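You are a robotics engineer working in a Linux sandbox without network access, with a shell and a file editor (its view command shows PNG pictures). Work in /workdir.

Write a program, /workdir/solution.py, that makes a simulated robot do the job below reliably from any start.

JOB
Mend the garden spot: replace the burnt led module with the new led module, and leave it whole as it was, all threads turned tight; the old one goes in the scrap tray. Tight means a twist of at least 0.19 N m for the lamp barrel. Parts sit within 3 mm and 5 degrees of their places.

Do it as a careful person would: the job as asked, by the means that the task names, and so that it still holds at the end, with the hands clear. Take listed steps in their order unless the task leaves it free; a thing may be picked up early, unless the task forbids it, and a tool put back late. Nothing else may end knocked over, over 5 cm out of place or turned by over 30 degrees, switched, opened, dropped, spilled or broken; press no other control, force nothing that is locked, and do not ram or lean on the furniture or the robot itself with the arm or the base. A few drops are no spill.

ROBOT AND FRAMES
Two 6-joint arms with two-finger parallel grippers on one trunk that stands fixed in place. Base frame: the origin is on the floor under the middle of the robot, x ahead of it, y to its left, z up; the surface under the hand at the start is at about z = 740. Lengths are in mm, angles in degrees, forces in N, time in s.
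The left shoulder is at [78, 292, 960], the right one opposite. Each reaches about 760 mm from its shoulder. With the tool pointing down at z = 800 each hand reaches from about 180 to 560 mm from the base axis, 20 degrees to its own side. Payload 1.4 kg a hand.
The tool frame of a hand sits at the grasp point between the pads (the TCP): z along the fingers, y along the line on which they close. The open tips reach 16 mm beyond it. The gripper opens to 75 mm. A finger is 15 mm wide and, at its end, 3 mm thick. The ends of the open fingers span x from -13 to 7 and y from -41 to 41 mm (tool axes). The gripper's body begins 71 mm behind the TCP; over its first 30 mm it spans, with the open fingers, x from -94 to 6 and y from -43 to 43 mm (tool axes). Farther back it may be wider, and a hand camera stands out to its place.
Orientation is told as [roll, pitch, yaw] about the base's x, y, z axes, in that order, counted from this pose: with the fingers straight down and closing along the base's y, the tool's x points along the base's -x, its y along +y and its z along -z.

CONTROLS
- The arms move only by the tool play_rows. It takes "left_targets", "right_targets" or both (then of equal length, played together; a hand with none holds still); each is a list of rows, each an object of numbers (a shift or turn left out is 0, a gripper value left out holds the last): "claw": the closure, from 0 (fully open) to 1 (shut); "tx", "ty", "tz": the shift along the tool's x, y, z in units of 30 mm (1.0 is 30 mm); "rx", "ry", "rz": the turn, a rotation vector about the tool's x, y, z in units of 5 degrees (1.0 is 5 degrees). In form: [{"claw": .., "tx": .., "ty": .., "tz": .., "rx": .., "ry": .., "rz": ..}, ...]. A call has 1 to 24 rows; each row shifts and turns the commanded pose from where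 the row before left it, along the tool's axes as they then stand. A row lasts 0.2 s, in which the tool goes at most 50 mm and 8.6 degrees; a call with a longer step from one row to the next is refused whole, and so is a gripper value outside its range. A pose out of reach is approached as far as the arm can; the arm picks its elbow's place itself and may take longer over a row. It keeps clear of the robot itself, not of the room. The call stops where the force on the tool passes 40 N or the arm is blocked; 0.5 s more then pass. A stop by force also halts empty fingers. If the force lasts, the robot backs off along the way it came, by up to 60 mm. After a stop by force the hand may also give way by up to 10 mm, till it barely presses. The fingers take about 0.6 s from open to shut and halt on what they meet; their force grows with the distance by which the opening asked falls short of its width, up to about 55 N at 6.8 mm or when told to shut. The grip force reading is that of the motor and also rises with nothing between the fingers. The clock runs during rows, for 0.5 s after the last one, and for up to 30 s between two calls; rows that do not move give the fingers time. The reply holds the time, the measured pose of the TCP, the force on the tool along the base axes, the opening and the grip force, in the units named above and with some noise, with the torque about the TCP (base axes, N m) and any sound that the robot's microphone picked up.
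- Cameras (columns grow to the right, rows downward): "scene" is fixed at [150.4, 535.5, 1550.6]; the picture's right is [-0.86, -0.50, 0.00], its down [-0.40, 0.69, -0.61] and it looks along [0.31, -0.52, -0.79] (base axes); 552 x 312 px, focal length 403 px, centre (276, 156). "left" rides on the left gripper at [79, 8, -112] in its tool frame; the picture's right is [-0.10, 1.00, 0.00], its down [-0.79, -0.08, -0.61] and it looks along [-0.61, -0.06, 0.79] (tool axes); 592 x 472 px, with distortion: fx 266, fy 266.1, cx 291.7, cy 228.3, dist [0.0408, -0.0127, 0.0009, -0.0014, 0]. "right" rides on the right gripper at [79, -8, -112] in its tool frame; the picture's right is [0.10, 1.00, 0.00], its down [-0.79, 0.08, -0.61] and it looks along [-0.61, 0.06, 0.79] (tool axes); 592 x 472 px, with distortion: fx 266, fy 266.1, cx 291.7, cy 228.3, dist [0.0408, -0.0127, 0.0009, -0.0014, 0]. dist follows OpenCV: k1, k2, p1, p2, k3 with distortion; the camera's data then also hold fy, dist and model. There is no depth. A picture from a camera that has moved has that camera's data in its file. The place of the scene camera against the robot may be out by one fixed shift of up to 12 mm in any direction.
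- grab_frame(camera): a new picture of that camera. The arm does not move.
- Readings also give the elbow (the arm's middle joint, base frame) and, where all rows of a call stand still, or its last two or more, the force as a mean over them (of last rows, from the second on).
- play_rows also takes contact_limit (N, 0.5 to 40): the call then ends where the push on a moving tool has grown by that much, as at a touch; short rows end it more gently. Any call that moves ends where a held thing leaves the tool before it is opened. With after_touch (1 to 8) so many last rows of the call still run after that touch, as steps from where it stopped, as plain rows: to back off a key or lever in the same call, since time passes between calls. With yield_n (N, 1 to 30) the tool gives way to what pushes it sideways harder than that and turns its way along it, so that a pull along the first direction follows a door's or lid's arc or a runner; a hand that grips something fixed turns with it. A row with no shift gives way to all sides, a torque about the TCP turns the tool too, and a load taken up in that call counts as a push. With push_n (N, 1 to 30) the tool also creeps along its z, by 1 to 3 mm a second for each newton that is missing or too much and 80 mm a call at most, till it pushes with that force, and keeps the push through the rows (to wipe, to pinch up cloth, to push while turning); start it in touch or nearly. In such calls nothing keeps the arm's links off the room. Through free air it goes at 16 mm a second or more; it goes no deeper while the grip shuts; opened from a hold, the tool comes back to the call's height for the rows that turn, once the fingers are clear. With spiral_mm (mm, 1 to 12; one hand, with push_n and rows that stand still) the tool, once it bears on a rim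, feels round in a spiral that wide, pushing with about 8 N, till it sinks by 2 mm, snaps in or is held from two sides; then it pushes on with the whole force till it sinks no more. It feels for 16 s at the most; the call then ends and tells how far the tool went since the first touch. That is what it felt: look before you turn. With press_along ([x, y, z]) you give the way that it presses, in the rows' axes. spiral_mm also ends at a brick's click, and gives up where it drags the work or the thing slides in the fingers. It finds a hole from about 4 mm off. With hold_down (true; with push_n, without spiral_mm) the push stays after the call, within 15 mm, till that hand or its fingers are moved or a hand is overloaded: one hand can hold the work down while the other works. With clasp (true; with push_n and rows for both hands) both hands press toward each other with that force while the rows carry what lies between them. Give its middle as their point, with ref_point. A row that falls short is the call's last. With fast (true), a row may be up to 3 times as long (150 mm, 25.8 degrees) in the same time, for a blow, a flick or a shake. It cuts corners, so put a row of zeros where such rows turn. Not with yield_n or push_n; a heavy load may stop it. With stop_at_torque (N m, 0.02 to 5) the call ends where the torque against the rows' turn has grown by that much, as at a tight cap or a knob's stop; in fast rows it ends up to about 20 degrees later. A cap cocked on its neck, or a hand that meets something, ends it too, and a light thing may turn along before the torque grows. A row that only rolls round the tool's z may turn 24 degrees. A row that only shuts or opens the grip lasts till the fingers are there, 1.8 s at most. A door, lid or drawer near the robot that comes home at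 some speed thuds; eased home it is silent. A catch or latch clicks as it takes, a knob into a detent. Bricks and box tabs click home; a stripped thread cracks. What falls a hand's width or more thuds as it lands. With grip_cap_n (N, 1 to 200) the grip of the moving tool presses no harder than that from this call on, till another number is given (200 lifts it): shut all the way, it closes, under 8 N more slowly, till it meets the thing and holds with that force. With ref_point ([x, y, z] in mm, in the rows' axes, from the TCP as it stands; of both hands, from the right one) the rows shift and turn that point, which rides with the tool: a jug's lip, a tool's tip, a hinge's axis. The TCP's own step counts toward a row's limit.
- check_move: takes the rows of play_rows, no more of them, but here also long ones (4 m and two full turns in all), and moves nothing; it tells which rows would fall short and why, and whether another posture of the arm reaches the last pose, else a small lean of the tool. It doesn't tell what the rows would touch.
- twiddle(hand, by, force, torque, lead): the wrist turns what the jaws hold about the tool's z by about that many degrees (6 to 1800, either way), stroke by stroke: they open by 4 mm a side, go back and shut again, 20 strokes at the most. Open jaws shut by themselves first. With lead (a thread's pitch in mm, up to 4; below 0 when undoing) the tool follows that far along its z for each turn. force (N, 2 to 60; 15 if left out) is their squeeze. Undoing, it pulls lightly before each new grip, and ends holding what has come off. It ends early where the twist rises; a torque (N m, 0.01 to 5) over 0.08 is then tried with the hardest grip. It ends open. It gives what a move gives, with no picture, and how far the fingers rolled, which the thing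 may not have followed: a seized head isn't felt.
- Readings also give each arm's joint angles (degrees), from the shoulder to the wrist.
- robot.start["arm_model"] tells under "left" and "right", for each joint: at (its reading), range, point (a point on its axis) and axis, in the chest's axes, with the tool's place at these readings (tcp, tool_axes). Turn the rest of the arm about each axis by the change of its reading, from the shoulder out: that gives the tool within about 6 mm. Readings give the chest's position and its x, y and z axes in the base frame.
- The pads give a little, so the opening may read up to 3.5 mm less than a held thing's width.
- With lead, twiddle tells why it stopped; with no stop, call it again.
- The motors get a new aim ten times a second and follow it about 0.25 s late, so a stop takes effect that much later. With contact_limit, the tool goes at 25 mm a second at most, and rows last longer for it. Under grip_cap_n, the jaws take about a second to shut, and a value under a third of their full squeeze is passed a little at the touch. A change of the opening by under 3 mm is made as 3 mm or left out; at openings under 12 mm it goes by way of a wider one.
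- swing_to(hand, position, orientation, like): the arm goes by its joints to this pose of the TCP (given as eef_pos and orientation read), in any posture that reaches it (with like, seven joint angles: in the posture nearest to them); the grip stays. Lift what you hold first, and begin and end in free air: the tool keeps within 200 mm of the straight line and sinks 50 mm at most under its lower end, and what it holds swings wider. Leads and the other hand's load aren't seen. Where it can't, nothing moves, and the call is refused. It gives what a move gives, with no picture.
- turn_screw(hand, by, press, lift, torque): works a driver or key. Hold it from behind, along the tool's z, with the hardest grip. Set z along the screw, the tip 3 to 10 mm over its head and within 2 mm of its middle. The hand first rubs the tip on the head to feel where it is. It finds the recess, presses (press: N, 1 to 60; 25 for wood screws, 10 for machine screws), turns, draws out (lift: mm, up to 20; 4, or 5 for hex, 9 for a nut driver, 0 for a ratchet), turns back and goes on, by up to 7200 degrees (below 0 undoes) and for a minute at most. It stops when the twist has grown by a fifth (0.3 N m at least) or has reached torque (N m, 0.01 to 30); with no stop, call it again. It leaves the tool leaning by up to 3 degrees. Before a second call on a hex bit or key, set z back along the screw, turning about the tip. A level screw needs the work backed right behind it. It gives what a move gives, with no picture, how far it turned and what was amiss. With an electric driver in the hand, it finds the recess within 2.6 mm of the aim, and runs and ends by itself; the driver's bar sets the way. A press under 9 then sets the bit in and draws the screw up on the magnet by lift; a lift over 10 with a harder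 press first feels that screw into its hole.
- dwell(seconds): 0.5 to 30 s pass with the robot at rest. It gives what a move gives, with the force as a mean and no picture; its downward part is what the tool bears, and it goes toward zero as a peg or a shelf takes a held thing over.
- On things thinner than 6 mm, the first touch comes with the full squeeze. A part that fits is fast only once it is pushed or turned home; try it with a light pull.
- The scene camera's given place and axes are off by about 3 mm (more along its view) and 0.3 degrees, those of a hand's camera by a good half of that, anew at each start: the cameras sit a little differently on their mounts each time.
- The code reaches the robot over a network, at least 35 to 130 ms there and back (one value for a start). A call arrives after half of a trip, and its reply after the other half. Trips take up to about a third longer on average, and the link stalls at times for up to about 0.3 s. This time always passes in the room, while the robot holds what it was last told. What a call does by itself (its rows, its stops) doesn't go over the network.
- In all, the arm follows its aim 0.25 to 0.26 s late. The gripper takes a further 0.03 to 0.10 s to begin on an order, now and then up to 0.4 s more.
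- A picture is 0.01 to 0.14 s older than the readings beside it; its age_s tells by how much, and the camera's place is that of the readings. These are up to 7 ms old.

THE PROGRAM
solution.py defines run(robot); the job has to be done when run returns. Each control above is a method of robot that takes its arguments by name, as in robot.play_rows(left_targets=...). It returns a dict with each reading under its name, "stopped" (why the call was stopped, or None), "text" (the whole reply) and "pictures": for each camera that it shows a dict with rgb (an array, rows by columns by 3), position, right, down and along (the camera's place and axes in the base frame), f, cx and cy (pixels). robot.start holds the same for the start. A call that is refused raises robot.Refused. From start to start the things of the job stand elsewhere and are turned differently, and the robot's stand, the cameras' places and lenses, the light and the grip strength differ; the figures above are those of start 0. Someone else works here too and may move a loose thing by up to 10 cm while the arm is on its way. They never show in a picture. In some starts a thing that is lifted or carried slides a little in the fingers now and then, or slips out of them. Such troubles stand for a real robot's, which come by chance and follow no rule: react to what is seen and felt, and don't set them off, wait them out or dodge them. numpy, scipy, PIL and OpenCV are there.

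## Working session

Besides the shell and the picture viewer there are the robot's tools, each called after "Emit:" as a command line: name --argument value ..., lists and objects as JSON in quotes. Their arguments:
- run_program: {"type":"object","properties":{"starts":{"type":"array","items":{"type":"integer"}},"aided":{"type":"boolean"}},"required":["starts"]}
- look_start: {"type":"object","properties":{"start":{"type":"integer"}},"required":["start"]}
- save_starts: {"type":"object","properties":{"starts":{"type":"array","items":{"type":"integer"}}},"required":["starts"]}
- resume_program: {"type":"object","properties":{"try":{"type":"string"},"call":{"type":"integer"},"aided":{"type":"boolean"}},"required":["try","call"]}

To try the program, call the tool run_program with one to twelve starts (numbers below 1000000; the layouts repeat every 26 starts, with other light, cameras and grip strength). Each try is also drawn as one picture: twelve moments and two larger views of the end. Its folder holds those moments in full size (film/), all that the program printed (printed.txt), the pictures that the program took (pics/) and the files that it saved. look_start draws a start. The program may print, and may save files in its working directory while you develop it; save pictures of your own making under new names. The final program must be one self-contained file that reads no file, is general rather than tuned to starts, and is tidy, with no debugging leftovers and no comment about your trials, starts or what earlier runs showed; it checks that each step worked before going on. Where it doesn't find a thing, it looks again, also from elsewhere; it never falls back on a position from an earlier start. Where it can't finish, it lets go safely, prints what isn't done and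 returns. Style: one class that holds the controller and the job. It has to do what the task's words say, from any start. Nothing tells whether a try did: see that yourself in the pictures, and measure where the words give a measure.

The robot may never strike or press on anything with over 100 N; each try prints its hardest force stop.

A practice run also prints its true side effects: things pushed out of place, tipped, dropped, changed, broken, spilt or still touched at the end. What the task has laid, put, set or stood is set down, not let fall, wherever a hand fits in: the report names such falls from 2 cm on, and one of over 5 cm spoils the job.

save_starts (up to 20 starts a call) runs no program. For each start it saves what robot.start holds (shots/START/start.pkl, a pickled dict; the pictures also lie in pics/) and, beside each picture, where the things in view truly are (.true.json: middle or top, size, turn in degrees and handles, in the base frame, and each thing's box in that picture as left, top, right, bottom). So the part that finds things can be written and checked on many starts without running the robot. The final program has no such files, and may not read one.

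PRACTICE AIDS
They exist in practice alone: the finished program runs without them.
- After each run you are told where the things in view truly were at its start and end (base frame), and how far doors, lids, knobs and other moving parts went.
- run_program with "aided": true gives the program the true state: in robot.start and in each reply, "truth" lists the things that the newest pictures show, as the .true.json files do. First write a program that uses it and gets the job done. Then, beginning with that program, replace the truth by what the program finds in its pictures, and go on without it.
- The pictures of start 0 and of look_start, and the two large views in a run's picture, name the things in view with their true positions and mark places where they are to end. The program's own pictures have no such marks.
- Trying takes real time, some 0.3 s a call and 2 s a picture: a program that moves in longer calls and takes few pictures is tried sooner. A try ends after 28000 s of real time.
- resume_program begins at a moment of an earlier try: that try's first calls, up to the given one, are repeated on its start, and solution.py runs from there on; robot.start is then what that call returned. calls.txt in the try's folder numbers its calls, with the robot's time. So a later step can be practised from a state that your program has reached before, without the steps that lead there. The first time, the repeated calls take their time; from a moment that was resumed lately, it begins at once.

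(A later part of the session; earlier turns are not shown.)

View /workdir/pics/z.png

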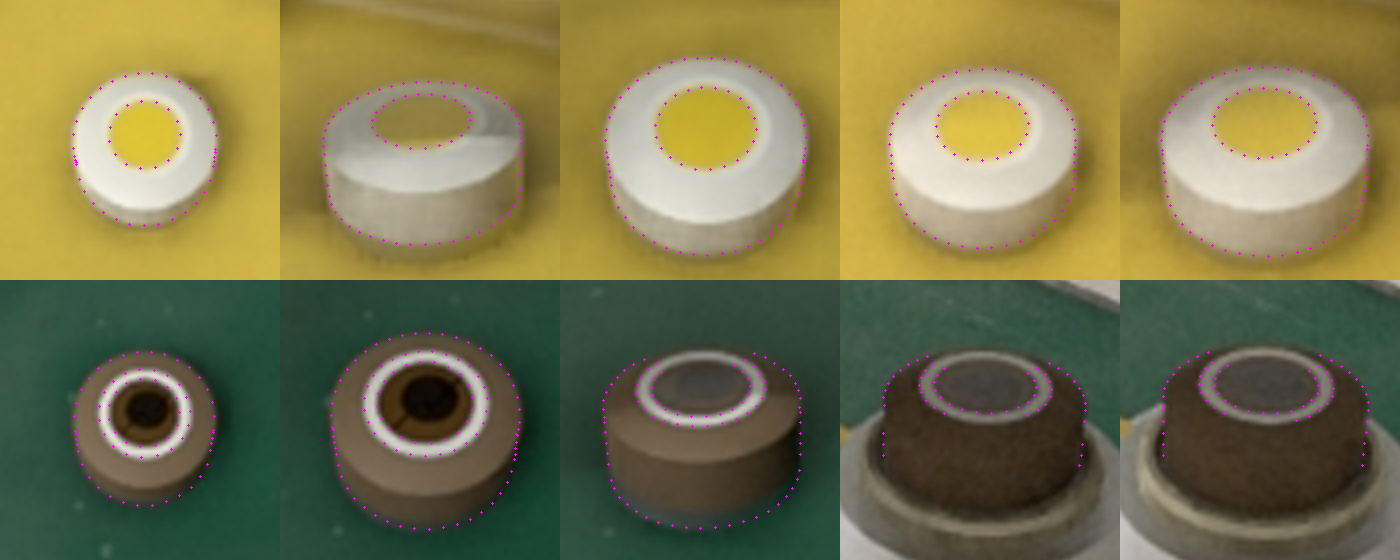

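```bash
cd /workdir/dev; ls; wc -l *.py; cat mk.sh; cat vision.py
```

```text
__pycache__
a1.py
a2.py
a3.py
a4.py
a5.py
a6.py
b1.py
b2.py
b3.py
b4.py
b5.py
b6.py
control.py
ctl0.py
d1.py
dims.py
e1.py
e2.py
e3.py
e4.py
e5.py
e6.py
e7.py
e8.py
fit7.pkl
harness.py
lib0.py
libc.py
libv.py
mk.sh
ov.py
plot.py
vis0.py
vision.py
x1.py
x2.py
     7 a1.py
    28 a2.py
    18 a3.py
    18 a4.py
    34 a5.py
     4 a6.py
    48 b1.py
    23 b2.py
    34 b3.py
     9 b4.py
    17 b5.py
     8 b6.py
   485 control.py
    78 ctl0.py
    24 d1.py
    31 dims.py
    18 e1.py
    14 e2.py
    13 e3.py
    25 e4.py
    22 e5.py
    22 e6.py
    16 e7.py
    12 e8.py
    69 harness.py
    59 lib0.py
   275 libc.py
   196 libv.py
    43 ov.py
    12 plot.py
   138 vis0.py
   344 vision.py
    28 x1.py
    16 x2.py
  2188 total
#!/bin/bash
cd /workdir/dev; cat vision.py control.py harness.py $1 > ../solution.py; python -m pyflakes ../solution.py 2>/dev/null | grep -v redefinition; python -c "import ast;ast.parse(open('../solution.py').read())"
"""Mends the garden spot: barrel off, optics off, led swapped, optics on, barrel on and tight.

The hand cameras fit edge models of the parts. The clamped lamp base is the reference against
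which each arm is calibrated. Lengths are in mm; heights of parts count from their feet.
"""
import cv2
import numpy as np
from numpy.linalg import inv, norm
from scipy.ndimage import gaussian_filter1d
from scipy.optimize import least_squares
from scipy.spatial import ConvexHull

TABLE = 740.0
UP = np.array([0.0, 0.0, 1.0])
FINGERS_DOWN = np.diag([-1.0, 1.0, -1.0, 1.0])


# ---------------------------------------------------------------- geometry

def pose(position=(0, 0, 0), turn=(0, 0, 0)):
    """Homogeneous transform from a position and a rotation vector in degrees."""
    result = np.eye(4)
    result[:3, :3] = cv2.Rodrigues(np.radians(turn))[0]
    result[:3, 3] = position
    return result


def turn_of(matrix):
    return np.degrees(cv2.Rodrigues(np.array(matrix, float))[0].ravel())


def frame(position, axes):
    """Homogeneous transform from a position and three axes."""
    return pose(position, turn_of(np.transpose(axes)))


def difference(to, start):
    """Shift and turn, along the outer axes, that lead from one pose to another."""
    return np.r_[to[:3, 3] - start[:3, 3], turn_of(to[:3, :3] @ start[:3, :3].T)]


def displaced(start, change, pivot=None):
    """The pose after a shift and a turn about a pivot (else its origin), along the outer axes."""
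    pivot = start[:3, 3] if pivot is None else pivot
    return pose(pivot + change[:3], change[3:]) @ pose(-pivot) @ start


def raised(start, by):
    return pose(by * UP) @ start


def turned(start, degrees, pivot):
    return displaced(start, np.array([0, 0, 0, 0, 0, degrees]), pivot)


def apply(transform, points):
    return points @ transform[:3, :3].T + transform[:3, 3]


def unit(vectors):
    return vectors / np.maximum(norm(vectors, axis=-1, keepdims=True), 1e-12)


# ---------------------------------------------------------------- what things look like

COLOURS = {
    'ground': [(35, 75, 58), (170, 170, 158)], 'mat': [(35, 75, 58)], 'hand': [(55, 55, 53)],
    'floor': [(35, 75, 58), (170, 145, 50), (150, 45, 38)],
    'steel': [(125, 125, 120)], 'screw': [(145, 145, 140)], 'clamp': [(150, 122, 38)],
    'fins': [(45, 46, 45)], 'thread': [(150, 150, 148)], 'seat': [(100, 100, 93)],
    'ring': [(175, 167, 137)], 'copper rim': [(115, 75, 45)], 'copper': [(80, 60, 28)],
    'black': [(22, 23, 22)], 'reflector': [(165, 165, 152)], 'lens': [(100, 130, 142)],
    'scorched': [(90, 68, 48)], 'white': [(170, 170, 162)], 'soot': [(50, 30, 12)],
    'phosphor': [(170, 145, 30)]}
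MUTE_BRIGHTNESS = np.eye(3) - 0.2


def cylinder(radius, low, high, top, side=None, x=0.0, y=0.0):
    return np.array([x, y, radius]), low, high, top, side or top


def block(half_width, ends, low, high, top, side):
    near, far = sorted(ends)
    corners = [[half_width, near], [half_width, far], [-half_width, far], [-half_width, near]]
    return np.array(corners), low, high, top, side


BASE = [block(49.6, (-74.75, 74.75), 0, 11.9, 'steel', 'ground'), cylinder(29.8, 11.9, 50.3, 'fins'),
        cylinder(22.1, 50.3, 60.3, 'seat', 'thread'), cylinder(17.4, 60.3, 63.2, 'ring'),
        *[block(21.05, (30.5 * s, 57.5 * s), 11.9, 30.3, 'clamp', 'clamp') for s in (-1, 1)],
        *[block(12, (74.75 * s, 97 * s), 0, 4, 'steel', 'ground') for s in (-1, 1)],
        *[cylinder(3.5, 30.3, 33.7, 'screw', x=x, y=y) for x in (-11, 11) for y in (-46.2, 46.2)]]
SHAPES = {
    'barrel': [cylinder(26.8, 0, 40, 'copper'), cylinder(27.3, 40, 68.5, 'copper'),
               cylinder(26.7, 68, 70, 'copper rim'), cylinder(18.3, 69.9, 70.05, 'black')],
    'optics': [cylinder(21.45, 0, 37, 'reflector'), cylinder(21.45, 37, 46, 'lens'),
               cylinder(21.45, 46, 58, 'black')],
    'burnt led': [cylinder(14, 0, 10, 'scorched'), cylinder(9, 13.8, 14, 'white'),
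                  cylinder(6.9, 13.9, 14.05, 'soot')],
    'new led': [cylinder(14, 0, 10, 'white'), cylinder(9, 13.8, 14, 'white'),
                cylinder(7, 13.9, 14.05, 'phosphor')]}
WHOLE_LAMP = BASE + [(section, low + 52, high + 52, *looks) for section, low, high, *looks in SHAPES['barrel']]
CAMERA_HULL = ConvexHull([(x, y, z) for x in (0, 105) for y in (-32, 32) for z in (-150, -88)]).equations
FINGER_OUTLINE = np.array([[-34.8, 0, -25], [-19.2, 0, 0], [-5.6, 0, 16], [6, 0, 16],
                           [6, 2.7, 16], [6, 7.6, -10.8], [6, 17.7, -35]], float)


def hand_hulls(gap):
    """Plane equations of convex pieces that enclose the hand, in the tool frame."""
    inner = gap / 2
    pieces = [[(x, s * (inner + y), z) for x, y, z in
               [(7, -0.5, 16), (-7, -0.5, 17), (7, 4, 15), (7, 0, -70), (-72, 0, -70), (7, 28, -62),
                (-60, 20, -70)]] for s in (-1, 1)]
    pieces.append([(x, y, z) for x in (-90, 9) for y in (-70, 70) for z in (-170, -62)])
    return [ConvexHull(np.array(piece, float)).equations for piece in pieces]


# ---------------------------------------------------------------- ray casting

def project(view, points):
    """Pixels of points given in the base frame."""
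    seen = apply(inv(view['camera']), points)
    x, y = np.moveaxis(seen[..., :2] / np.maximum(seen[..., 2:], 1), -1, 0)
    k1, k2, p1, p2, k3 = view['dist']
    r = np.minimum(x * x + y * y, 3)
    gain = 1 + r * (k1 + r * (k2 + r * k3))
    return np.stack([view['f'] * (x * gain + 2 * p1 * x * y + p2 * (r + 2 * x * x)) + view['cx'],
                     view['fy'] * (y * gain + p1 * (r + 2 * y * y) + 2 * p2 * x * y) + view['cy']], -1)


def in_picture(view, pixels):
    return ((pixels > 5) & (pixels < np.array(view['rgb'].shape[1::-1]) - 6)).all(-1)


def sample(image, pixels):
    pixels = pixels.astype(np.float32)
    return cv2.remap(image, pixels[..., 0], pixels[..., 1], cv2.INTER_LINEAR,
                     borderMode=cv2.BORDER_REPLICATE)


def hit_planes(origin, rays, planes):
    """Where rays enter and leave the space behind all planes."""
    slope = rays @ planes[:, :3].T
    reach = -(planes @ np.r_[origin, 1]) / np.where(abs(slope) < 1e-9, 1e-9, slope)
    entering = slope <= -1e-9
    return np.where(entering, reach, -np.inf).max(1), np.where(entering, np.inf, reach).min(1)


def hit_prism(origin, rays, section, low, high):
    """Where rays meet an upright prism, and whether they do so on one of its ends."""
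    end_in, end_out = hit_planes(origin, rays, np.array([[0, 0, 1, -high], [0, 0, -1, low]]))
    if section.ndim == 1:
        offset = origin[:2] - section[:2]
        a, b = (rays[:, :2] ** 2).sum(1) + 1e-12, rays[:, :2] @ offset
        square = b * b - a * (offset @ offset - section[2] ** 2)
        root = np.sqrt(np.maximum(square, 0))
        side_in, side_out = np.where(square > 0, (-b - root) / a, np.inf), (root - b) / a
    else:
        normals = (np.roll(section, -1, 0) - section)[:, ::-1] * [1, -1]
        planes = np.c_[normals, np.zeros(len(section)), -(normals * section).sum(1)]
        side_in, side_out = hit_planes(origin, rays, planes)
    depth = np.maximum(end_in, side_in)
    return np.where((depth < np.minimum(end_out, side_out)) & (depth > 0), depth, np.inf), end_in > side_in


def cast(view, scene, rays, ground):
    """Depth, running number of the prism, and material at which each ray ends."""
    eye = view['camera'][:3, 3]
    depth, owner = np.full(len(rays), np.inf), np.full(len(rays), -1)
    material = np.full(len(rays), ground, object)
    prisms = [(place, prism) for place, shape in scene for prism in shape]
    for number, (place, (section, low, high, top, side)) in enumerate(prisms):
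        reach, on_end = hit_prism(apply(inv(place), eye), rays @ place[:3, :3], section, low, high)
        nearer = reach < depth
        depth[nearer], owner[nearer] = reach[nearer], number
        material[nearer & on_end], material[nearer & ~on_end] = top, side
    for planes in view['hulls']:
        enter, leave = hit_planes(eye, rays, planes)
        nearer = (enter > 0) & (enter < np.minimum(leave, depth))
        depth[nearer], owner[nearer], material[nearer] = enter[nearer], -1, 'hand'
    return depth, owner, material


def along_line(corners, step):
    """Points and tangents spread over a polyline, leaving out its corners."""
    rows = [[*(a + share * (b - a)), *unit(b - a)] for a, b in zip(corners, corners[1:])
            for share in np.linspace(0, 1, max(1, int(norm(b - a) / step)) + 2)[1:-1]]
    return np.array(rows)


def contour(prism, eye, step):
    """Points and tangents on those edges of a prism that may show from the eye."""
    section, low, high = prism[:3]
    if section.ndim == 1:
        angles = np.linspace(0, 2 * np.pi, max(12, int(2 * np.pi * section[2] / step)), endpoint=False)
        cos, sin, zero = np.cos(angles), np.sin(angles), 0 * angles
        loop = np.c_[section[0] + section[2] * cos, section[1] + section[2] * sin, zero, -sin, cos, zero]
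        away = eye[:2] - section[:2]
        angles = np.arctan2(away[1], away[0]) + np.array([-1, 1]) * np.arccos(min(1, section[2] / norm(away)))
        posts = section[:2] + section[2] * np.c_[np.cos(angles), np.sin(angles)]
    else:
        loop, posts = along_line(np.pad(section[[0, 1, 2, 3, 0]], [(0, 0), (0, 1)]), step), section
    edges = [loop + [0, 0, z, 0, 0, 0] for z in ([high, low] if high - low > 1 else [high])]
    if high - low > 2 * step:
        edges += [along_line(np.array([[*post, low], [*post, high]]), step) for post in posts]
    return np.vstack(edges)


def contrast(first, second):
    """The changes of log colour that may be met when crossing from one material to another."""
    steps = [np.log(np.add(b, 12) / np.add(a, 12)) for a in COLOURS[first] for b in COLOURS[second]]
    return np.resize(np.array(steps) @ MUTE_BRIGHTNESS, (3, 3))


def visible_edges(view, scene, ground):
    """Points, tangents and contrasts of the edges that the first body of a scene shows."""
    place, shape = scene[0]
    eye = view['camera'][:3, 3]
    step = norm(eye - place[:3, 3]) / 80
    pieces = [contour(prism, apply(inv(place), eye), step) for prism in shape]
    prism_of = np.repeat(np.arange(len(shape)), [len(piece) for piece in pieces])
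    points, tangents = np.hsplit(np.vstack(pieces), 2)
    rays = apply(place, points) - eye
    pixel = unit(np.cross(rays, tangents @ place[:3, :3].T)) * norm(rays, axis=1)[:, None] / view['f']
    fan = np.vstack([rays + k * pixel for k in (0, -0.3, 0.3, -2.2, 2.2)])
    depth, owner, material = (result.reshape(5, -1) for result in cast(view, scene, fan, ground))
    keep = ((depth[0] > 1 - 1 / norm(rays, axis=1)) & (owner[1:3] == prism_of).any(0)
            & (material[1] != material[2]) & (material[1:3] == material[3:5]).all(0))
    pairs = list(zip(material[1, keep], material[2, keep]))
    table = {pair: contrast(*pair) for pair in set(pairs)}
    return points[keep], tangents[keep], np.array([table[pair] for pair in pairs]).reshape(-1, 3, 3)


def finger_edges(gap):
    """Points, tangents and contrasts of the fingers' outlines, in the tool frame."""
    outline = FINGER_OUTLINE + [0, gap / 2, 0]
    edges = np.vstack([along_line(outline, 1.5), along_line(outline[::-1] * [1, -1, 1], 1.5)])
    contrasts = np.array([contrast(other, 'hand')[0] for other in ('mat', 'steel', 'clamp')])
    return edges[:, :3], edges[:, 3:], np.tile(contrasts, (len(edges), 1, 1))


# ---------------------------------------------------------------- fitting models to pictures

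def likeness(changes, contrasts):
    """How well measured changes of log colour (edge, sample, rgb) match the expected ones."""
    along = np.einsum('nsc,nkc->nsk', changes, unit(contrasts))
    full = np.take_along_axis(norm(contrasts, axis=2), along.argmax(2), 1)
    size = along.max(2)
    aligned = size / np.maximum(norm(changes, axis=2), 1e-6)
    return np.clip(size / (0.6 * full + 0.02), 0, 1.2) * np.clip((aligned - 0.45) / 0.35, 0, 1)


def edge_normals(view, place, points, tangents):
    """Pixels of edge points and the directions, in the picture, in which contrasts are counted."""
    world = apply(place, points)
    pixels = project(view, world)
    along = unit(project(view, world + 0.1 * tangents @ place[:3, :3].T) - pixels)
    return pixels, along[:, ::-1] * [-1, 1]


def colour_steps(view, pixels, normals, contrasts, reach):
    """Offsets along the normals at which the colour steps as expected, and their scores."""
    offsets = np.arange(-reach - 4, reach + 4.01, 0.5)
    lines = pixels[:, None] + offsets[:, None] * normals[:, None]
    along = (normals[:, ::-1] * [1, -1])[:, None]
    profile = np.mean([sample(view['rgb'], lines + k * along) for k in (-1.3, 0, 1.3)], 0)
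    slope = 2 * gaussian_filter1d(profile, 1.8, axis=1, order=1)
    level = gaussian_filter1d(profile, 3, axis=1) + 12
    score = likeness(3.5 * (slope / level) @ MUTE_BRIGHTNESS, contrasts)[:, 1:-1]
    strength = norm(slope @ MUTE_BRIGHTNESS, axis=2)
    before, here, after = strength[:, :-2], strength[:, 1:-1], strength[:, 2:]
    peak = (here >= before) & (here > after) & (abs(offsets[1:-1]) <= reach) & (score > 0.2)
    exact = offsets[1:-1] + 0.25 * (before - after) / np.minimum(before - 2 * here + after, -1e-9)
    return np.where(peak, exact, 0), np.where(peak, score, 0)


def fit(view, edges_at, guess, spread, reaches, pivot=None):
    """Moves a model onto the picture's edges, held to the guess by the spread (mm and degrees).

    Returns the pose, the number of edge points that agree and their share of the visible ones.
    """
    prior = np.diag(1 / np.square(spread))
    change = np.zeros(6)
    for reach in reaches:
        place = displaced(guess, change, pivot)
        points, tangents, contrasts = edges_at(place)
        pixels, normals = edge_normals(view, place, points, tangents)
        shown = in_picture(view, pixels)
        if shown.sum() < 15:
            return guess, 0, 0.0
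        points, contrasts, pixels, normals = points[shown], contrasts[shown], pixels[shown], normals[shown]
        offsets, scores = colour_steps(view, pixels, normals, contrasts, reach)
        nudged = [project(view, apply(displaced(guess, change + small, pivot), points))
                  for small in 0.01 * np.eye(6)]
        jacobian = 100 * ((np.array(nudged) - pixels) * normals).sum(2).T
        step = np.zeros(6)
        for width in np.geomspace(reach / 2, max(0.6, reach / 8), 8):
            support = scores * np.exp(-0.5 * ((offsets - (jacobian @ step)[:, None]) / width) ** 2)
            target, support = offsets[np.arange(len(points)), support.argmax(1)], support.max(1)
            weighted = jacobian.T * support / (support + 0.15) / (1 + width) ** 2
            step = np.linalg.solve(weighted @ jacobian + prior, weighted @ target - prior @ change)
        change += step
    agree = (support > 0.05) & (abs(target - jacobian @ step) < 1.2)
    return displaced(guess, change, pivot), int(agree.sum()), float(agree.mean())


def fit_shape(view, shape, guess, spread, reaches, others=(), ground='ground', pivot=None):
    return fit(view, lambda place: visible_edges(view, [(place, shape), *others], ground),
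               guess, spread, reaches, pivot)


def scan(view, shape, centre, radius, ground='ground', count=5):
    """The likeliest places of an upright round shape on the level through a centre."""
    eye = view['camera'][:3, 3]
    height = eye[2] - centre[2]
    model = pose([eye[0] + 0.7 * height, eye[1], centre[2]])
    points, tangents, contrasts = visible_edges(dict(view, hulls=[]), [(model, shape)], ground)
    sideways = unit(np.cross(apply(model, points) - eye, tangents)) * height / 100
    steps = np.arange(-radius, radius + 1, height / 90)
    places = (centre + np.stack(np.meshgrid(steps, steps, [0]), -1)).reshape(-1, 3)
    places = places[in_picture(view, project(view, places))][:32000]
    if not len(places):
        return []
    ahead = unit((places - eye) * [1, 1, 0])
    axes = np.stack([ahead, np.cross(UP, ahead), np.broadcast_to(UP, ahead.shape)], 1)
    image = np.log(cv2.GaussianBlur(view['rgb'], (0, 0), 1) + 12) @ MUTE_BRIGHTNESS.astype(np.float32)
    first, second = (sample(image, project(view, np.einsum('nk,pkc->npc', points + s * sideways, axes) + places))
                     for s in (-1, 1))
    score = likeness(second - first, contrasts).mean(0)
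    best = []
    for _ in range(count):
        best.append(places[score.argmax()])
        score[norm(places - best[-1], axis=1) < 20] = -1
    return best


def plan_view(view, points):
    """Which of a grid of points look green, red and yellow."""
    pixels = project(view, points)
    red, green, blue = np.moveaxis(sample(cv2.GaussianBlur(view['rgb'], (0, 0), 1), pixels) + 5, -1, 0)
    shown = in_picture(view, pixels)
    return {'green': shown & (green > 1.22 * red) & (green > blue),
            'red': shown & (red > 1.9 * green) & (green < 1.4 * blue),
            'yellow': shown & (green > 1.9 * blue) & (red > green) & (red < 1.5 * green)}
```

```bash
cd /workdir/dev; cat control.py
```

```text
# ---------------------------------------------------------------- arm kinematics

JOINTS = [0, 1, 3, 4, 5, 6]
FINGERTIP = 16.0
OPEN = 75.0


def arm_chain(model, chest):
    """Axes, points, ranges and tool pose of an arm at its listed angles, in the base frame."""
    chain = {key: np.array(model[key], float)[JOINTS] for key in ('at', 'range', 'point', 'axis')}
    return dict(chain, point=apply(chest, chain['point']), axis=unit(chain['axis']) @ chest[:3, :3].T,
                tool=chest @ frame(model['tcp'], model['tool_axes']))


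def forward(chain, angles):
    """The tool's pose at these joint angles, and its Jacobian."""
    moved, axes, points = np.eye(4), [], []
    for axis, point, angle in zip(chain['axis'], chain['point'], angles - chain['at']):
        axes.append(moved[:3, :3] @ axis)
        points.append(apply(moved, point))
        moved = moved @ pose(point, axis * angle) @ pose(-point)
    tool = moved @ chain['tool']
    return tool, np.hstack([np.radians(np.cross(axes, tool[:3, 3] - points)), axes]).T


def inverse(chain, goal, angles):
    """Joint angles near the given ones that bring the tool to a pose, or closest to it."""
    for _ in range(40):
        tool, jacobian = forward(chain, angles)
        step = np.linalg.solve(jacobian.T @ jacobian + 1e-3 * np.eye(6), jacobian.T @ difference(goal, tool))
        angles = angles + step / max(1, abs(step).max() / 15)
        if abs(step).max() < 1e-4:
            break
    return angles


def oriented(position, roll, pitch, yaw):
    """A tool pose from a position and an orientation as the robot tells them."""
    return pose(position, [0, 0, yaw]) @ pose(turn=[0, pitch, 0]) @ pose(turn=[roll, 0, 0]) @ FINGERS_DOWN


def fingertips_at(point, heading, lean):
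    """The tool pose with the fingertips at a point, leaning outward about the closing line."""
    return oriented(point, 0, -lean, heading) @ pose([-lean / 8, 0, -FINGERTIP])


def line(start, end, step, turn=6):
    """Poses that lead from one to another in steps of at most so many mm and degrees."""
    change = difference(end, start)
    count = int(max(norm(change[:3]) / step, norm(change[3:]) / turn)) + 1
    return [displaced(start, change * (k + 1) / count) for k in range(count)]


def rim_points(scene):
    """Points on the upper rims of everything in a scene."""
    return np.vstack([apply(place, contour((section, high, high), np.full(3, 1e3), 10)[:, :3])
                      for place, shape in scene for section, _, high, _, _ in shape])


# ---------------------------------------------------------------- the job

SEAT = 60.0
THREAD_END, THREAD_START, PITCH = 52.0, 56.0, 1.5
PARTS = {
    'barrel': dict(width=54, height=70, grip_at=34, squeeze=30),
    'optics': dict(width=43, height=58, grip_at=12, squeeze=25),
    'burnt led': dict(width=28, height=14, grip_at=6, squeeze=25),
    'new led': dict(width=28, height=14, grip_at=5.5, squeeze=25)}
REST = {'left': (270, 330, 980), 'right': (270, -330, 980)}
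CELL = 4
GRID = np.stack(np.meshgrid(np.arange(140, 760, CELL), np.arange(-560, 580, CELL), [TABLE], indexing='ij'),
                -1)[:, :, 0]


class LampMender:
    """Controls both arms and does the job."""

    def __init__(self, robot):
        start = robot.start
        chest = frame(start['chest position'], start['chest axes'])
        self.robot, self.reading = robot, start
        self.chain = {hand: arm_chain(start['arm_model'][hand], chest) for hand in REST}
        self.command = {hand: self.read_pose(hand) for hand in REST}
        self.aim = dict(self.command)
        self.trim = {hand: np.zeros(6) for hand in REST}
        self.errors = {hand: np.zeros(9) for hand in REST}
        self.leftover = {hand: np.eye(4) for hand in REST}
        self.sightings = {hand: [] for hand in REST}
        self.mount = {}
        for hand in REST:
            picture = start['pictures'][hand]
            camera = frame(picture['position'], [picture[key] for key in ('right', 'down', 'along')])
            self.mount[hand] = inv(self.read_pose(hand)) @ camera
        self.lamp = None
        self.places = {}
        self.held = {}
        self.free = np.zeros(GRID.shape[:2], bool)

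    # ------------------------------------------------------------ where the hands are

    def read_pose(self, hand):
        return oriented(self.reading[hand + '_eef_pos'], *self.reading[hand + '_orientation'])

    def angles(self, hand):
        rough = np.array(self.reading[hand + '_joint angles'])[JOINTS]
        return inverse(self.chain[hand], self.read_pose(hand), rough)

    def gap(self, hand):
        return self.reading[hand + '_finger_gap']

    def modelled(self, hand, angles, errors):
        """The true tool pose, given the errors of six joints and of the arm's place."""
        return pose(errors[6:]) @ forward(self.chain[hand], angles + errors[:6])[0]

    def tool(self, hand):
        return self.modelled(hand, self.angles(hand), self.errors[hand]) @ self.leftover[hand]

    def angles_for(self, hand, goal, near):
        errors = self.errors[hand]
        goal = pose(-errors[6:]) @ goal @ inv(self.leftover[hand])
        return inverse(self.chain[hand], goal, near + errors[:6]) - errors[:6]

    def learn(self, hand, tool):
        """Refits the arm's errors to all tool poses that the camera has measured."""
        angles = self.angles(hand)
        self.sightings[hand].append((angles, tool))

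        def misfit(errors):
            misses = [difference(self.modelled(hand, read, errors), seen) / np.repeat([0.6, 0.2], 3)
                      for read, seen in self.sightings[hand]]
            return np.concatenate([errors / [4, 1, 1, 4, 3, 4, 30, 30, 10], *misses])

        self.errors[hand] = least_squares(misfit, self.errors[hand], method='lm', xtol=1e-4).x
        self.leftover[hand] = inv(self.modelled(hand, angles, self.errors[hand])) @ tool

    def bearing(self, hand, point):
        """The heading from the arm's first joint to a point."""
        away = point[:2] - self.chain[hand]['point'][0, :2]
        return np.degrees(np.arctan2(away[1], away[0]))

    def reaches(self, hand, goals):
        """Whether the arm reaches these poses in turn, with some room at every joint's ends."""
        chain = self.chain[hand]
        low, high = chain['range'].T + [[4, 4, 32, 5, 5, 6], [-4, -4, -8, -4, -5, -6]]
        angles = chain['at']
        for goal in goals:
            angles = self.angles_for(hand, goal, angles)
            got = self.modelled(hand, angles, self.errors[hand]) @ self.leftover[hand]
            if norm(difference(got, goal)) > 0.1 or (angles < low).any() or (angles > high).any():
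                return False
        return True

    def scene(self, without=None):
        """The lamp base and the parts, each with its pose."""
        places = dict(self.places, **{name: self.tool(hand) @ hold for hand, (name, hold) in self.held.items()})
        return [(self.lamp, BASE)] + [(place, SHAPES[name]) for name, place in places.items() if name != without]

    def clearance(self, goal, gap, obstacles):
        """How far the hand, at a pose, stays from the nearest of some points."""
        points = apply(inv(goal), obstacles)
        return min((points @ planes[:, :3].T + planes[:, 3]).max(1).min()
                   for planes in hand_hulls(gap) + [CAMERA_HULL])

    # ------------------------------------------------------------ moving

    def play(self, hand, aims, claw=None, **options):
        """Plays one row for each commanded pose; tells whether they all ran."""
        way = [self.command[hand], *aims]
        steps = [difference(inv(a) @ b, np.eye(4)) / np.repeat([30, 5], 3) for a, b in zip(way, aims)]
        rows = [dict(zip(('tx', 'ty', 'tz', 'rx', 'ry', 'rz'), step.round(6).tolist())) for step in steps]
        if claw is not None:
            rows[0] = {'claw': claw}
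        self.reading = self.robot.play_rows(**{hand + '_targets': rows}, **options)
        self.command[hand] = aims[-1]
        text, reached = self.reading['text'], self.read_pose(hand)
        if not self.reading['stopped'] and 'out of reach' not in text:
            return True
        if "on the row's line" in text:
            fine = [point for a, b in zip(way, aims) for point in line(a, b, 0.2)]
            self.command[hand] = min(fine, key=lambda point: norm(difference(point, reached)))
        else:
            self.command[hand], self.trim[hand] = reached, np.zeros(6)
        self.aim[hand] = self.tool(hand)
        return False

    def follow(self, hand, goals, **options):
        """Takes the tool through true poses, as far as the joints allow; tells whether it got through."""
        chain, angles, aims = self.chain[hand], self.angles(hand), [self.command[hand]]
        low, high = chain['range'].T + [[1, 1, 18, 1, 1, 1], [-1] * 6]
        for goal in goals:
            angles = np.clip(self.angles_for(hand, goal, angles) + self.trim[hand], low, high)
            aims += line(aims[-1], forward(chain, angles)[0], 45, 8.4)
        self.aim[hand] = goals[-1]
        return all(self.play(hand, aims[k:k + 24], **options) for k in range(1, len(aims), 24))

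    def move(self, hand, *goals, step=20, **options):
        corners = [self.aim[hand], *goals]
        return self.follow(hand, [p for a, b in zip(corners, goals) for p in line(a, b, step)], **options)

    def settle(self, hand, goal, within=1.0, tries=6):
        """Trims the command until the soft joints bring the tool close enough to a pose."""
        for _ in range(tries):
            miss = difference(self.tool(hand), goal)
            if max(norm(miss[:3]), norm(miss[3:])) < within:
                break
            self.retrim(hand, goal, 0.5)
            self.follow(hand, [goal, goal])

    def retrim(self, hand, goal, gain):
        angles = self.angles(hand)
        self.trim[hand] = np.clip(self.trim[hand] + gain * (self.angles_for(hand, goal, angles) - angles), -3, 3)

    def descend(self, hand, goal, heights):
        """Sinks to heights over a pose in turn, trimming out the joints' lag on the way."""
        for height in heights:
            stop = raised(goal, height)
            self.follow(hand, line(self.aim[hand], stop, 5) + [stop])
            if height > heights[-1]:
                self.retrim(hand, stop, 0.7)

    def travel(self, hand, goal):
        """Goes to a pose over all things near the way, and no higher than that takes."""
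        start = self.tool(hand)
        name, hold = self.held.get(hand, (None, pose([0, 0, FINGERTIP])))
        obstacles = rim_points(self.scene(without=name))
        way = np.array([(p @ hold)[:3, 3] for p in line(start, goal, 15)])
        near = norm(obstacles[:, None, :2] - way[:, :2], axis=2).min(1) < 75
        height = max([TABLE + 30, *obstacles[near, 2]]) + 12
        ends = [raised(end, max(0, height - (end @ hold)[2, 3])) for end in (start, goal)]
        return self.move(hand, *ends, goal)

    def set_gap(self, hand, gap):
        self.play(hand, [self.command[hand]], 1 - gap / OPEN)

    def squeeze(self, hand, name):
        """Shuts the fingers; tells whether they hold something as wide as the part."""
        self.play(hand, [self.command[hand]] * 2, 1.0, grip_cap_n=PARTS[name]['squeeze'])
        return self.grips(hand, name)

    def grips(self, hand, name):
        return -4 < self.gap(hand) - PARTS[name]['width'] < 1.5

    def rest(self, hand):
        goal = fingertips_at(REST[hand], 0, 15)
        start = self.tool(hand)
        self.move(hand, raised(start, max(0, TABLE + 160 - start[2, 3])), goal, step=35)

    # ------------------------------------------------------------ seeing

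    def snapshot(self, hand):
        self.reading = self.robot.dwell(seconds=0.6)
        picture = self.robot.grab_frame(camera=hand)['pictures'][hand]
        return self.posed(hand, dict(picture, rgb=picture['rgb'].astype(np.float32)))

    def posed(self, hand, view):
        """The view with the camera and the hand placed by what is known now."""
        tool = self.tool(hand)
        return dict(view, camera=tool @ self.mount[hand],
                    hulls=[planes @ inv(tool) for planes in hand_hulls(self.gap(hand))])

    def adopt(self, hand, seen_lamp):
        """Corrects the arm's model so that the lamp is seen where it stands."""
        self.learn(hand, self.lamp @ inv(seen_lamp) @ self.tool(hand))

    def look(self, hand, doubt=1):
        """A new view; if it shows enough of the lamp base, the arm's model is corrected by it."""
        view = self.snapshot(hand)
        tool = self.tool(hand)[:3, 3]
        seen, count, share = fit_shape(view, BASE, self.lamp, doubt * np.repeat([6, 2], 3), (10 * doubt, 5, 3),
                                       self.scene()[1:], pivot=tool)
        view['located'] = count > 80 and share > 0.6 and norm(tool - self.lamp[:3, 3]) < 280
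        if view['located']:
            self.adopt(hand, seen)
        return self.posed(hand, view)

    def calibrate_mount(self, hand, view):
        """Places the camera on the hand by the outlines of the fingers."""
        view = dict(view, camera=self.mount[hand])
        fingers, _, share = fit(view, lambda _: finger_edges(self.gap(hand)), np.eye(4),
                                np.repeat([4, 0.01], 3), (20, 10, 5, 3, 3))
        if share > 0.65:
            self.mount[hand] = inv(fingers) @ self.mount[hand]
        return share > 0.65

    def spot_lamp(self, view):
        """Searches a view for the lamp with its barrel on."""
        best = None, 80, 0
        for place in scan(view, SHAPES['barrel'], np.array([430, 20, TABLE + THREAD_END]), 300):
            barrel, _, share = fit_shape(view, SHAPES['barrel'], pose(place), [15, 15, 15, 4, 4, 1], (8, 4, 3))
            for yaw in range(-80, 90, 20) if share > 0.5 else ():
                found = fit_shape(view, WHOLE_LAMP, barrel @ pose([0, 0, -THREAD_END], [0, 0, yaw]),
                                  [15, 15, 15, 4, 4, 15], (16, 8, 4, 3))
                if found[1] > best[1] and found[2] > 0.7:
                    best = found
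        return best[0]

    def find_lamp(self, hand):
        """Looks for the lamp from one place after another and ties the hand to it."""
        side = 1 if hand == 'left' else -1
        mounted = False
        for x, y, heading in [(280, 140, 20), (270, 60, 30), (330, 200, 45), (230, 120, 0), (350, 100, 10)]:
            self.move(hand, fingertips_at([x, side * y, 985], -side * heading, 5), step=35)
            view = self.snapshot(hand)
            mounted = mounted or self.calibrate_mount(hand, view)
            seen = self.spot_lamp(self.posed(hand, view))
            if seen is not None and mounted:
                if self.lamp is None:
                    self.lamp = pose([*seen[:2, 3], TABLE], [0, 0, turn_of(seen[:3, :3])[2]])
                    self.places['barrel'] = raised(self.lamp, THREAD_END)
                self.adopt(hand, min([seen, seen @ pose(turn=[0, 0, 180])], key=lambda p: -p[:3, 0] @ self.lamp[:3, 0]))
                return
        raise RuntimeError('the lamp was not found')

    def calibrate_arm(self, hand):
        """Looks at the lamp in several postures, to learn the errors of the joints."""
        centre = self.lamp[:3, 3]
        bearing = self.bearing(hand, centre)
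        back = -apply(pose(turn=[0, 0, bearing]), np.array([1.0, 0, 0]))
        for away, height, swing, least in [(90, 190, 0, 10), (50, 160, 40, 0), (50, 160, -40, 0), (25, 145, 0, 20)]:
            goals = (fingertips_at(centre + away * back + height * UP, bearing + swing, lean)
                     for lean in range(least, 41, 5))
            goal = next((goal for goal in goals if self.reaches(hand, [goal])), None)
            if goal is not None:
                self.move(hand, goal, step=30)
                self.note_free_table(self.look(hand, doubt=2))
        if len(self.sightings[hand]) < 3:
            raise RuntimeError('the lamp was lost from sight')

    def note_free_table(self, view):
        colours = plan_view(view, GRID)
        self.free = (self.free | colours['green']) & ~(plan_view(view, GRID + 10 * UP)['yellow'] & False)

    def measure(self, view, name, guess, spread, reaches=(10, 5, 3)):
        """The pose of a part near a guess, or None if the view doesn't show it there."""
        ground = 'floor' if 'led' in name else 'ground'
        place, count, share = fit_shape(view, SHAPES[name], guess, [*spread, 0.01], reaches,
                                        self.scene(without=name), ground)
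        return place if count >= 25 and share > 0.6 else None

    def search(self, view, name, around, radius):
        """The pose of a part that stands near a place, or None."""
        spread = [10, 10, 2, 1, 1]
        place = self.measure(view, name, pose(around), spread)
        ground = 'floor' if 'led' in name else 'ground'
        for centre in scan(view, SHAPES[name], around, radius, ground) if place is None else ():
            place = self.measure(view, name, pose(centre), spread, (6, 4, 3))
            if place is not None:
                break
        return place

    def viewpoint(self, hand, point, height, swing=0):
        """A pose from which the camera sees a point below the fingertips."""
        heading = self.bearing(hand, point) + swing
        goals = [fingertips_at(point + apply(pose(turn=[0, 0, heading]), np.array([-away, 0, height])), heading, lean)
                 for lean in (0, 10, 20, 30) for away in [15 + height * np.tan(np.radians(lean)) / 2]]
        return next((goal for goal in goals if self.reaches(hand, [goal])), None)

    def locate(self, hand, name, around):
        """Looks for a part near a place, from several sides if need be."""
        for height, swing, shift in [(110, 0, 0), (190, 0, 0), (190, 35, 0), (190, -35, 0), (190, 0, 100), (190, 0, -100)]:
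            goal = self.viewpoint(hand, around + [0, shift, 0], height, swing)
            if goal is not None:
                self.travel(hand, goal)
                place = self.search(self.look(hand), name, around, 200)
                if place is not None:
                    self.places[name] = place
                    return
        raise RuntimeError(f'the {name} was not found')

    # ------------------------------------------------------------ handling parts

    def grasps(self, hand, name, point, least_lean=0):
        """Tool poses that grip a part standing at a point, the most upright ones first."""
        tips = point + PARTS[name]['grip_at'] * UP
        bearing = self.bearing(hand, point)
        return [(lean, fingertips_at(tips, bearing + swing, lean))
                for lean in range(least_lean, 41, 5) for swing in (0, 25, -25, 50, -50, 80, -80)]

    def choose_grasp(self, hand, name, point, lift, least_lean=0):
        """The first grasp that is in reach, also when lifted, and keeps the hand off other things."""
        obstacles = rim_points(self.scene(without=name))
        obstacles = obstacles[norm(obstacles[:, :2] - point[:2], axis=1) > 32]
        lift = max(lift, self.hover(name))
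        for lean, goal in self.grasps(hand, name, point, least_lean):
            if self.clearance(goal, self.opening(name), obstacles) > 10 and self.reaches(hand, [goal, raised(goal, lift)]):
                return lean, goal
        return None, None

    @staticmethod
    def opening(name):
        return min(OPEN, PARTS[name]['width'] + 22)

    @staticmethod
    def hover(name):
        """How far over its grasp the hand is clear of a part."""
        return PARTS[name]['height'] - PARTS[name]['grip_at'] + 15

    def lean_at_lamp(self, hand, name, lift):
        lean, _ = self.choose_grasp(hand, name, self.lamp[:3, 3] + SEAT * UP, lift)
        if lean is None:
            raise RuntimeError('the lamp is out of reach')
        return lean

    def pick(self, hand, name, lift, least_lean=0):
        """Grips a part where it stands; tells whether the hand holds it."""
        point = self.places[name][:3, 3]
        _, goal = self.choose_grasp(hand, name, point, lift, least_lean)
        if goal is None:
            raise RuntimeError(f'the {name} is out of reach')
        self.set_gap(hand, self.opening(name))
        self.travel(hand, raised(goal, self.hover(name)))
        for heights in ([16, 11], [6, 0], None, None, None):
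            place = self.measure(self.look(hand), name, self.places[name], [5, 5, 1.5, 1, 1])
            if place is None:
                return False
            self.places[name] = place
            aim = pose(place[:3, 3] - point) @ goal
            if heights:
                self.retrim(hand, self.aim[hand], 0.6)
                self.descend(hand, aim, heights)
            elif norm(difference(self.tool(hand), aim)[:3]) < 1.5:
                break
            else:
                self.settle(hand, aim, 0.9)
        if not self.squeeze(hand, name):
            self.set_gap(hand, self.opening(name))
            return False
        hold = inv(self.tool(hand)) @ self.places.pop(name)
        hold[1, 3] = 0
        self.held[hand] = name, hold
        return True

    def see_held(self, hand):
        """Measures anew how the held part sits in the fingers; its pose, or None if it is gone."""
        name, hold = self.held[hand]
        if not self.grips(hand, name):
            return None
        view = self.look(hand)
        tool = self.tool(hand)
        place = self.measure(view, name, tool @ hold, [3, 3, 1.5, 2, 2])
        if place is not None:
            self.held[hand] = name, inv(tool) @ place
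        return place

    def carrying(self, hand, point, heading):
        """The tool pose, at a heading, that holds the part upright with its foot at a point."""
        upright = self.tool(hand) @ self.held[hand][1]
        tool = displaced(self.tool(hand), np.r_[0, 0, 0, np.degrees(np.cross(upright[:3, 2], UP))], upright[:3, 3])
        closing = tool[:3, 1]
        tool = turned(tool, heading - np.degrees(np.arctan2(-closing[0], closing[1])), upright[:3, 3])
        return pose(point - upright[:3, 3]) @ tool

    def release(self, hand):
        """Opens the fingers and draws them up, clear of the part."""
        name, hold = self.held.pop(hand)
        self.places[name] = self.tool(hand) @ hold
        self.set_gap(hand, self.opening(name))
        self.move(hand, raised(self.tool(hand), self.hover(name) + 5), step=10)

    def parking_spot(self, hand, name, lean):
        """A free place on the table near the lamp, and a heading for setting a part down there."""
        room = cv2.distanceTransform(self.free.astype(np.uint8), cv2.DIST_L2, 5) * CELL
        spots = GRID[::3, ::3][room[::3, ::3] > PARTS[name]['width'] / 2 + 22]
        for other, place in self.places.items():
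            spots = spots[norm(spots - place[:3, 3], axis=1) > (130 if 'led' in other else 100)]
        obstacles = rim_points(self.scene(without=name))
        for spot in spots[np.argsort(norm(spots - self.lamp[:3, 3] - [-40, 40, 0], axis=1))]:
            for heading in self.bearing(hand, spot) + np.array([0, 30, -30]):
                goal = fingertips_at(spot + PARTS[name]['grip_at'] * UP, heading, lean)
                if self.clearance(goal, OPEN, obstacles) > 22 and self.reaches(hand, [goal, raised(goal, 135)]):
                    return spot, heading
        raise RuntimeError(f'there is no room to put the {name}')

    def set_down(self, hand, point, heading):
        """Stands the held part on a level surface; tells whether it got there in the fingers."""
        self.travel(hand, self.carrying(hand, point + 15 * UP, heading))
        if self.see_held(hand) is None:
            return False
        goal = self.carrying(hand, point, heading)
        self.settle(hand, raised(goal, 12), 1.5, 3)
        self.move(hand, raised(goal, -4), step=3, contact_limit=8)
        self.release(hand)
        return True
```

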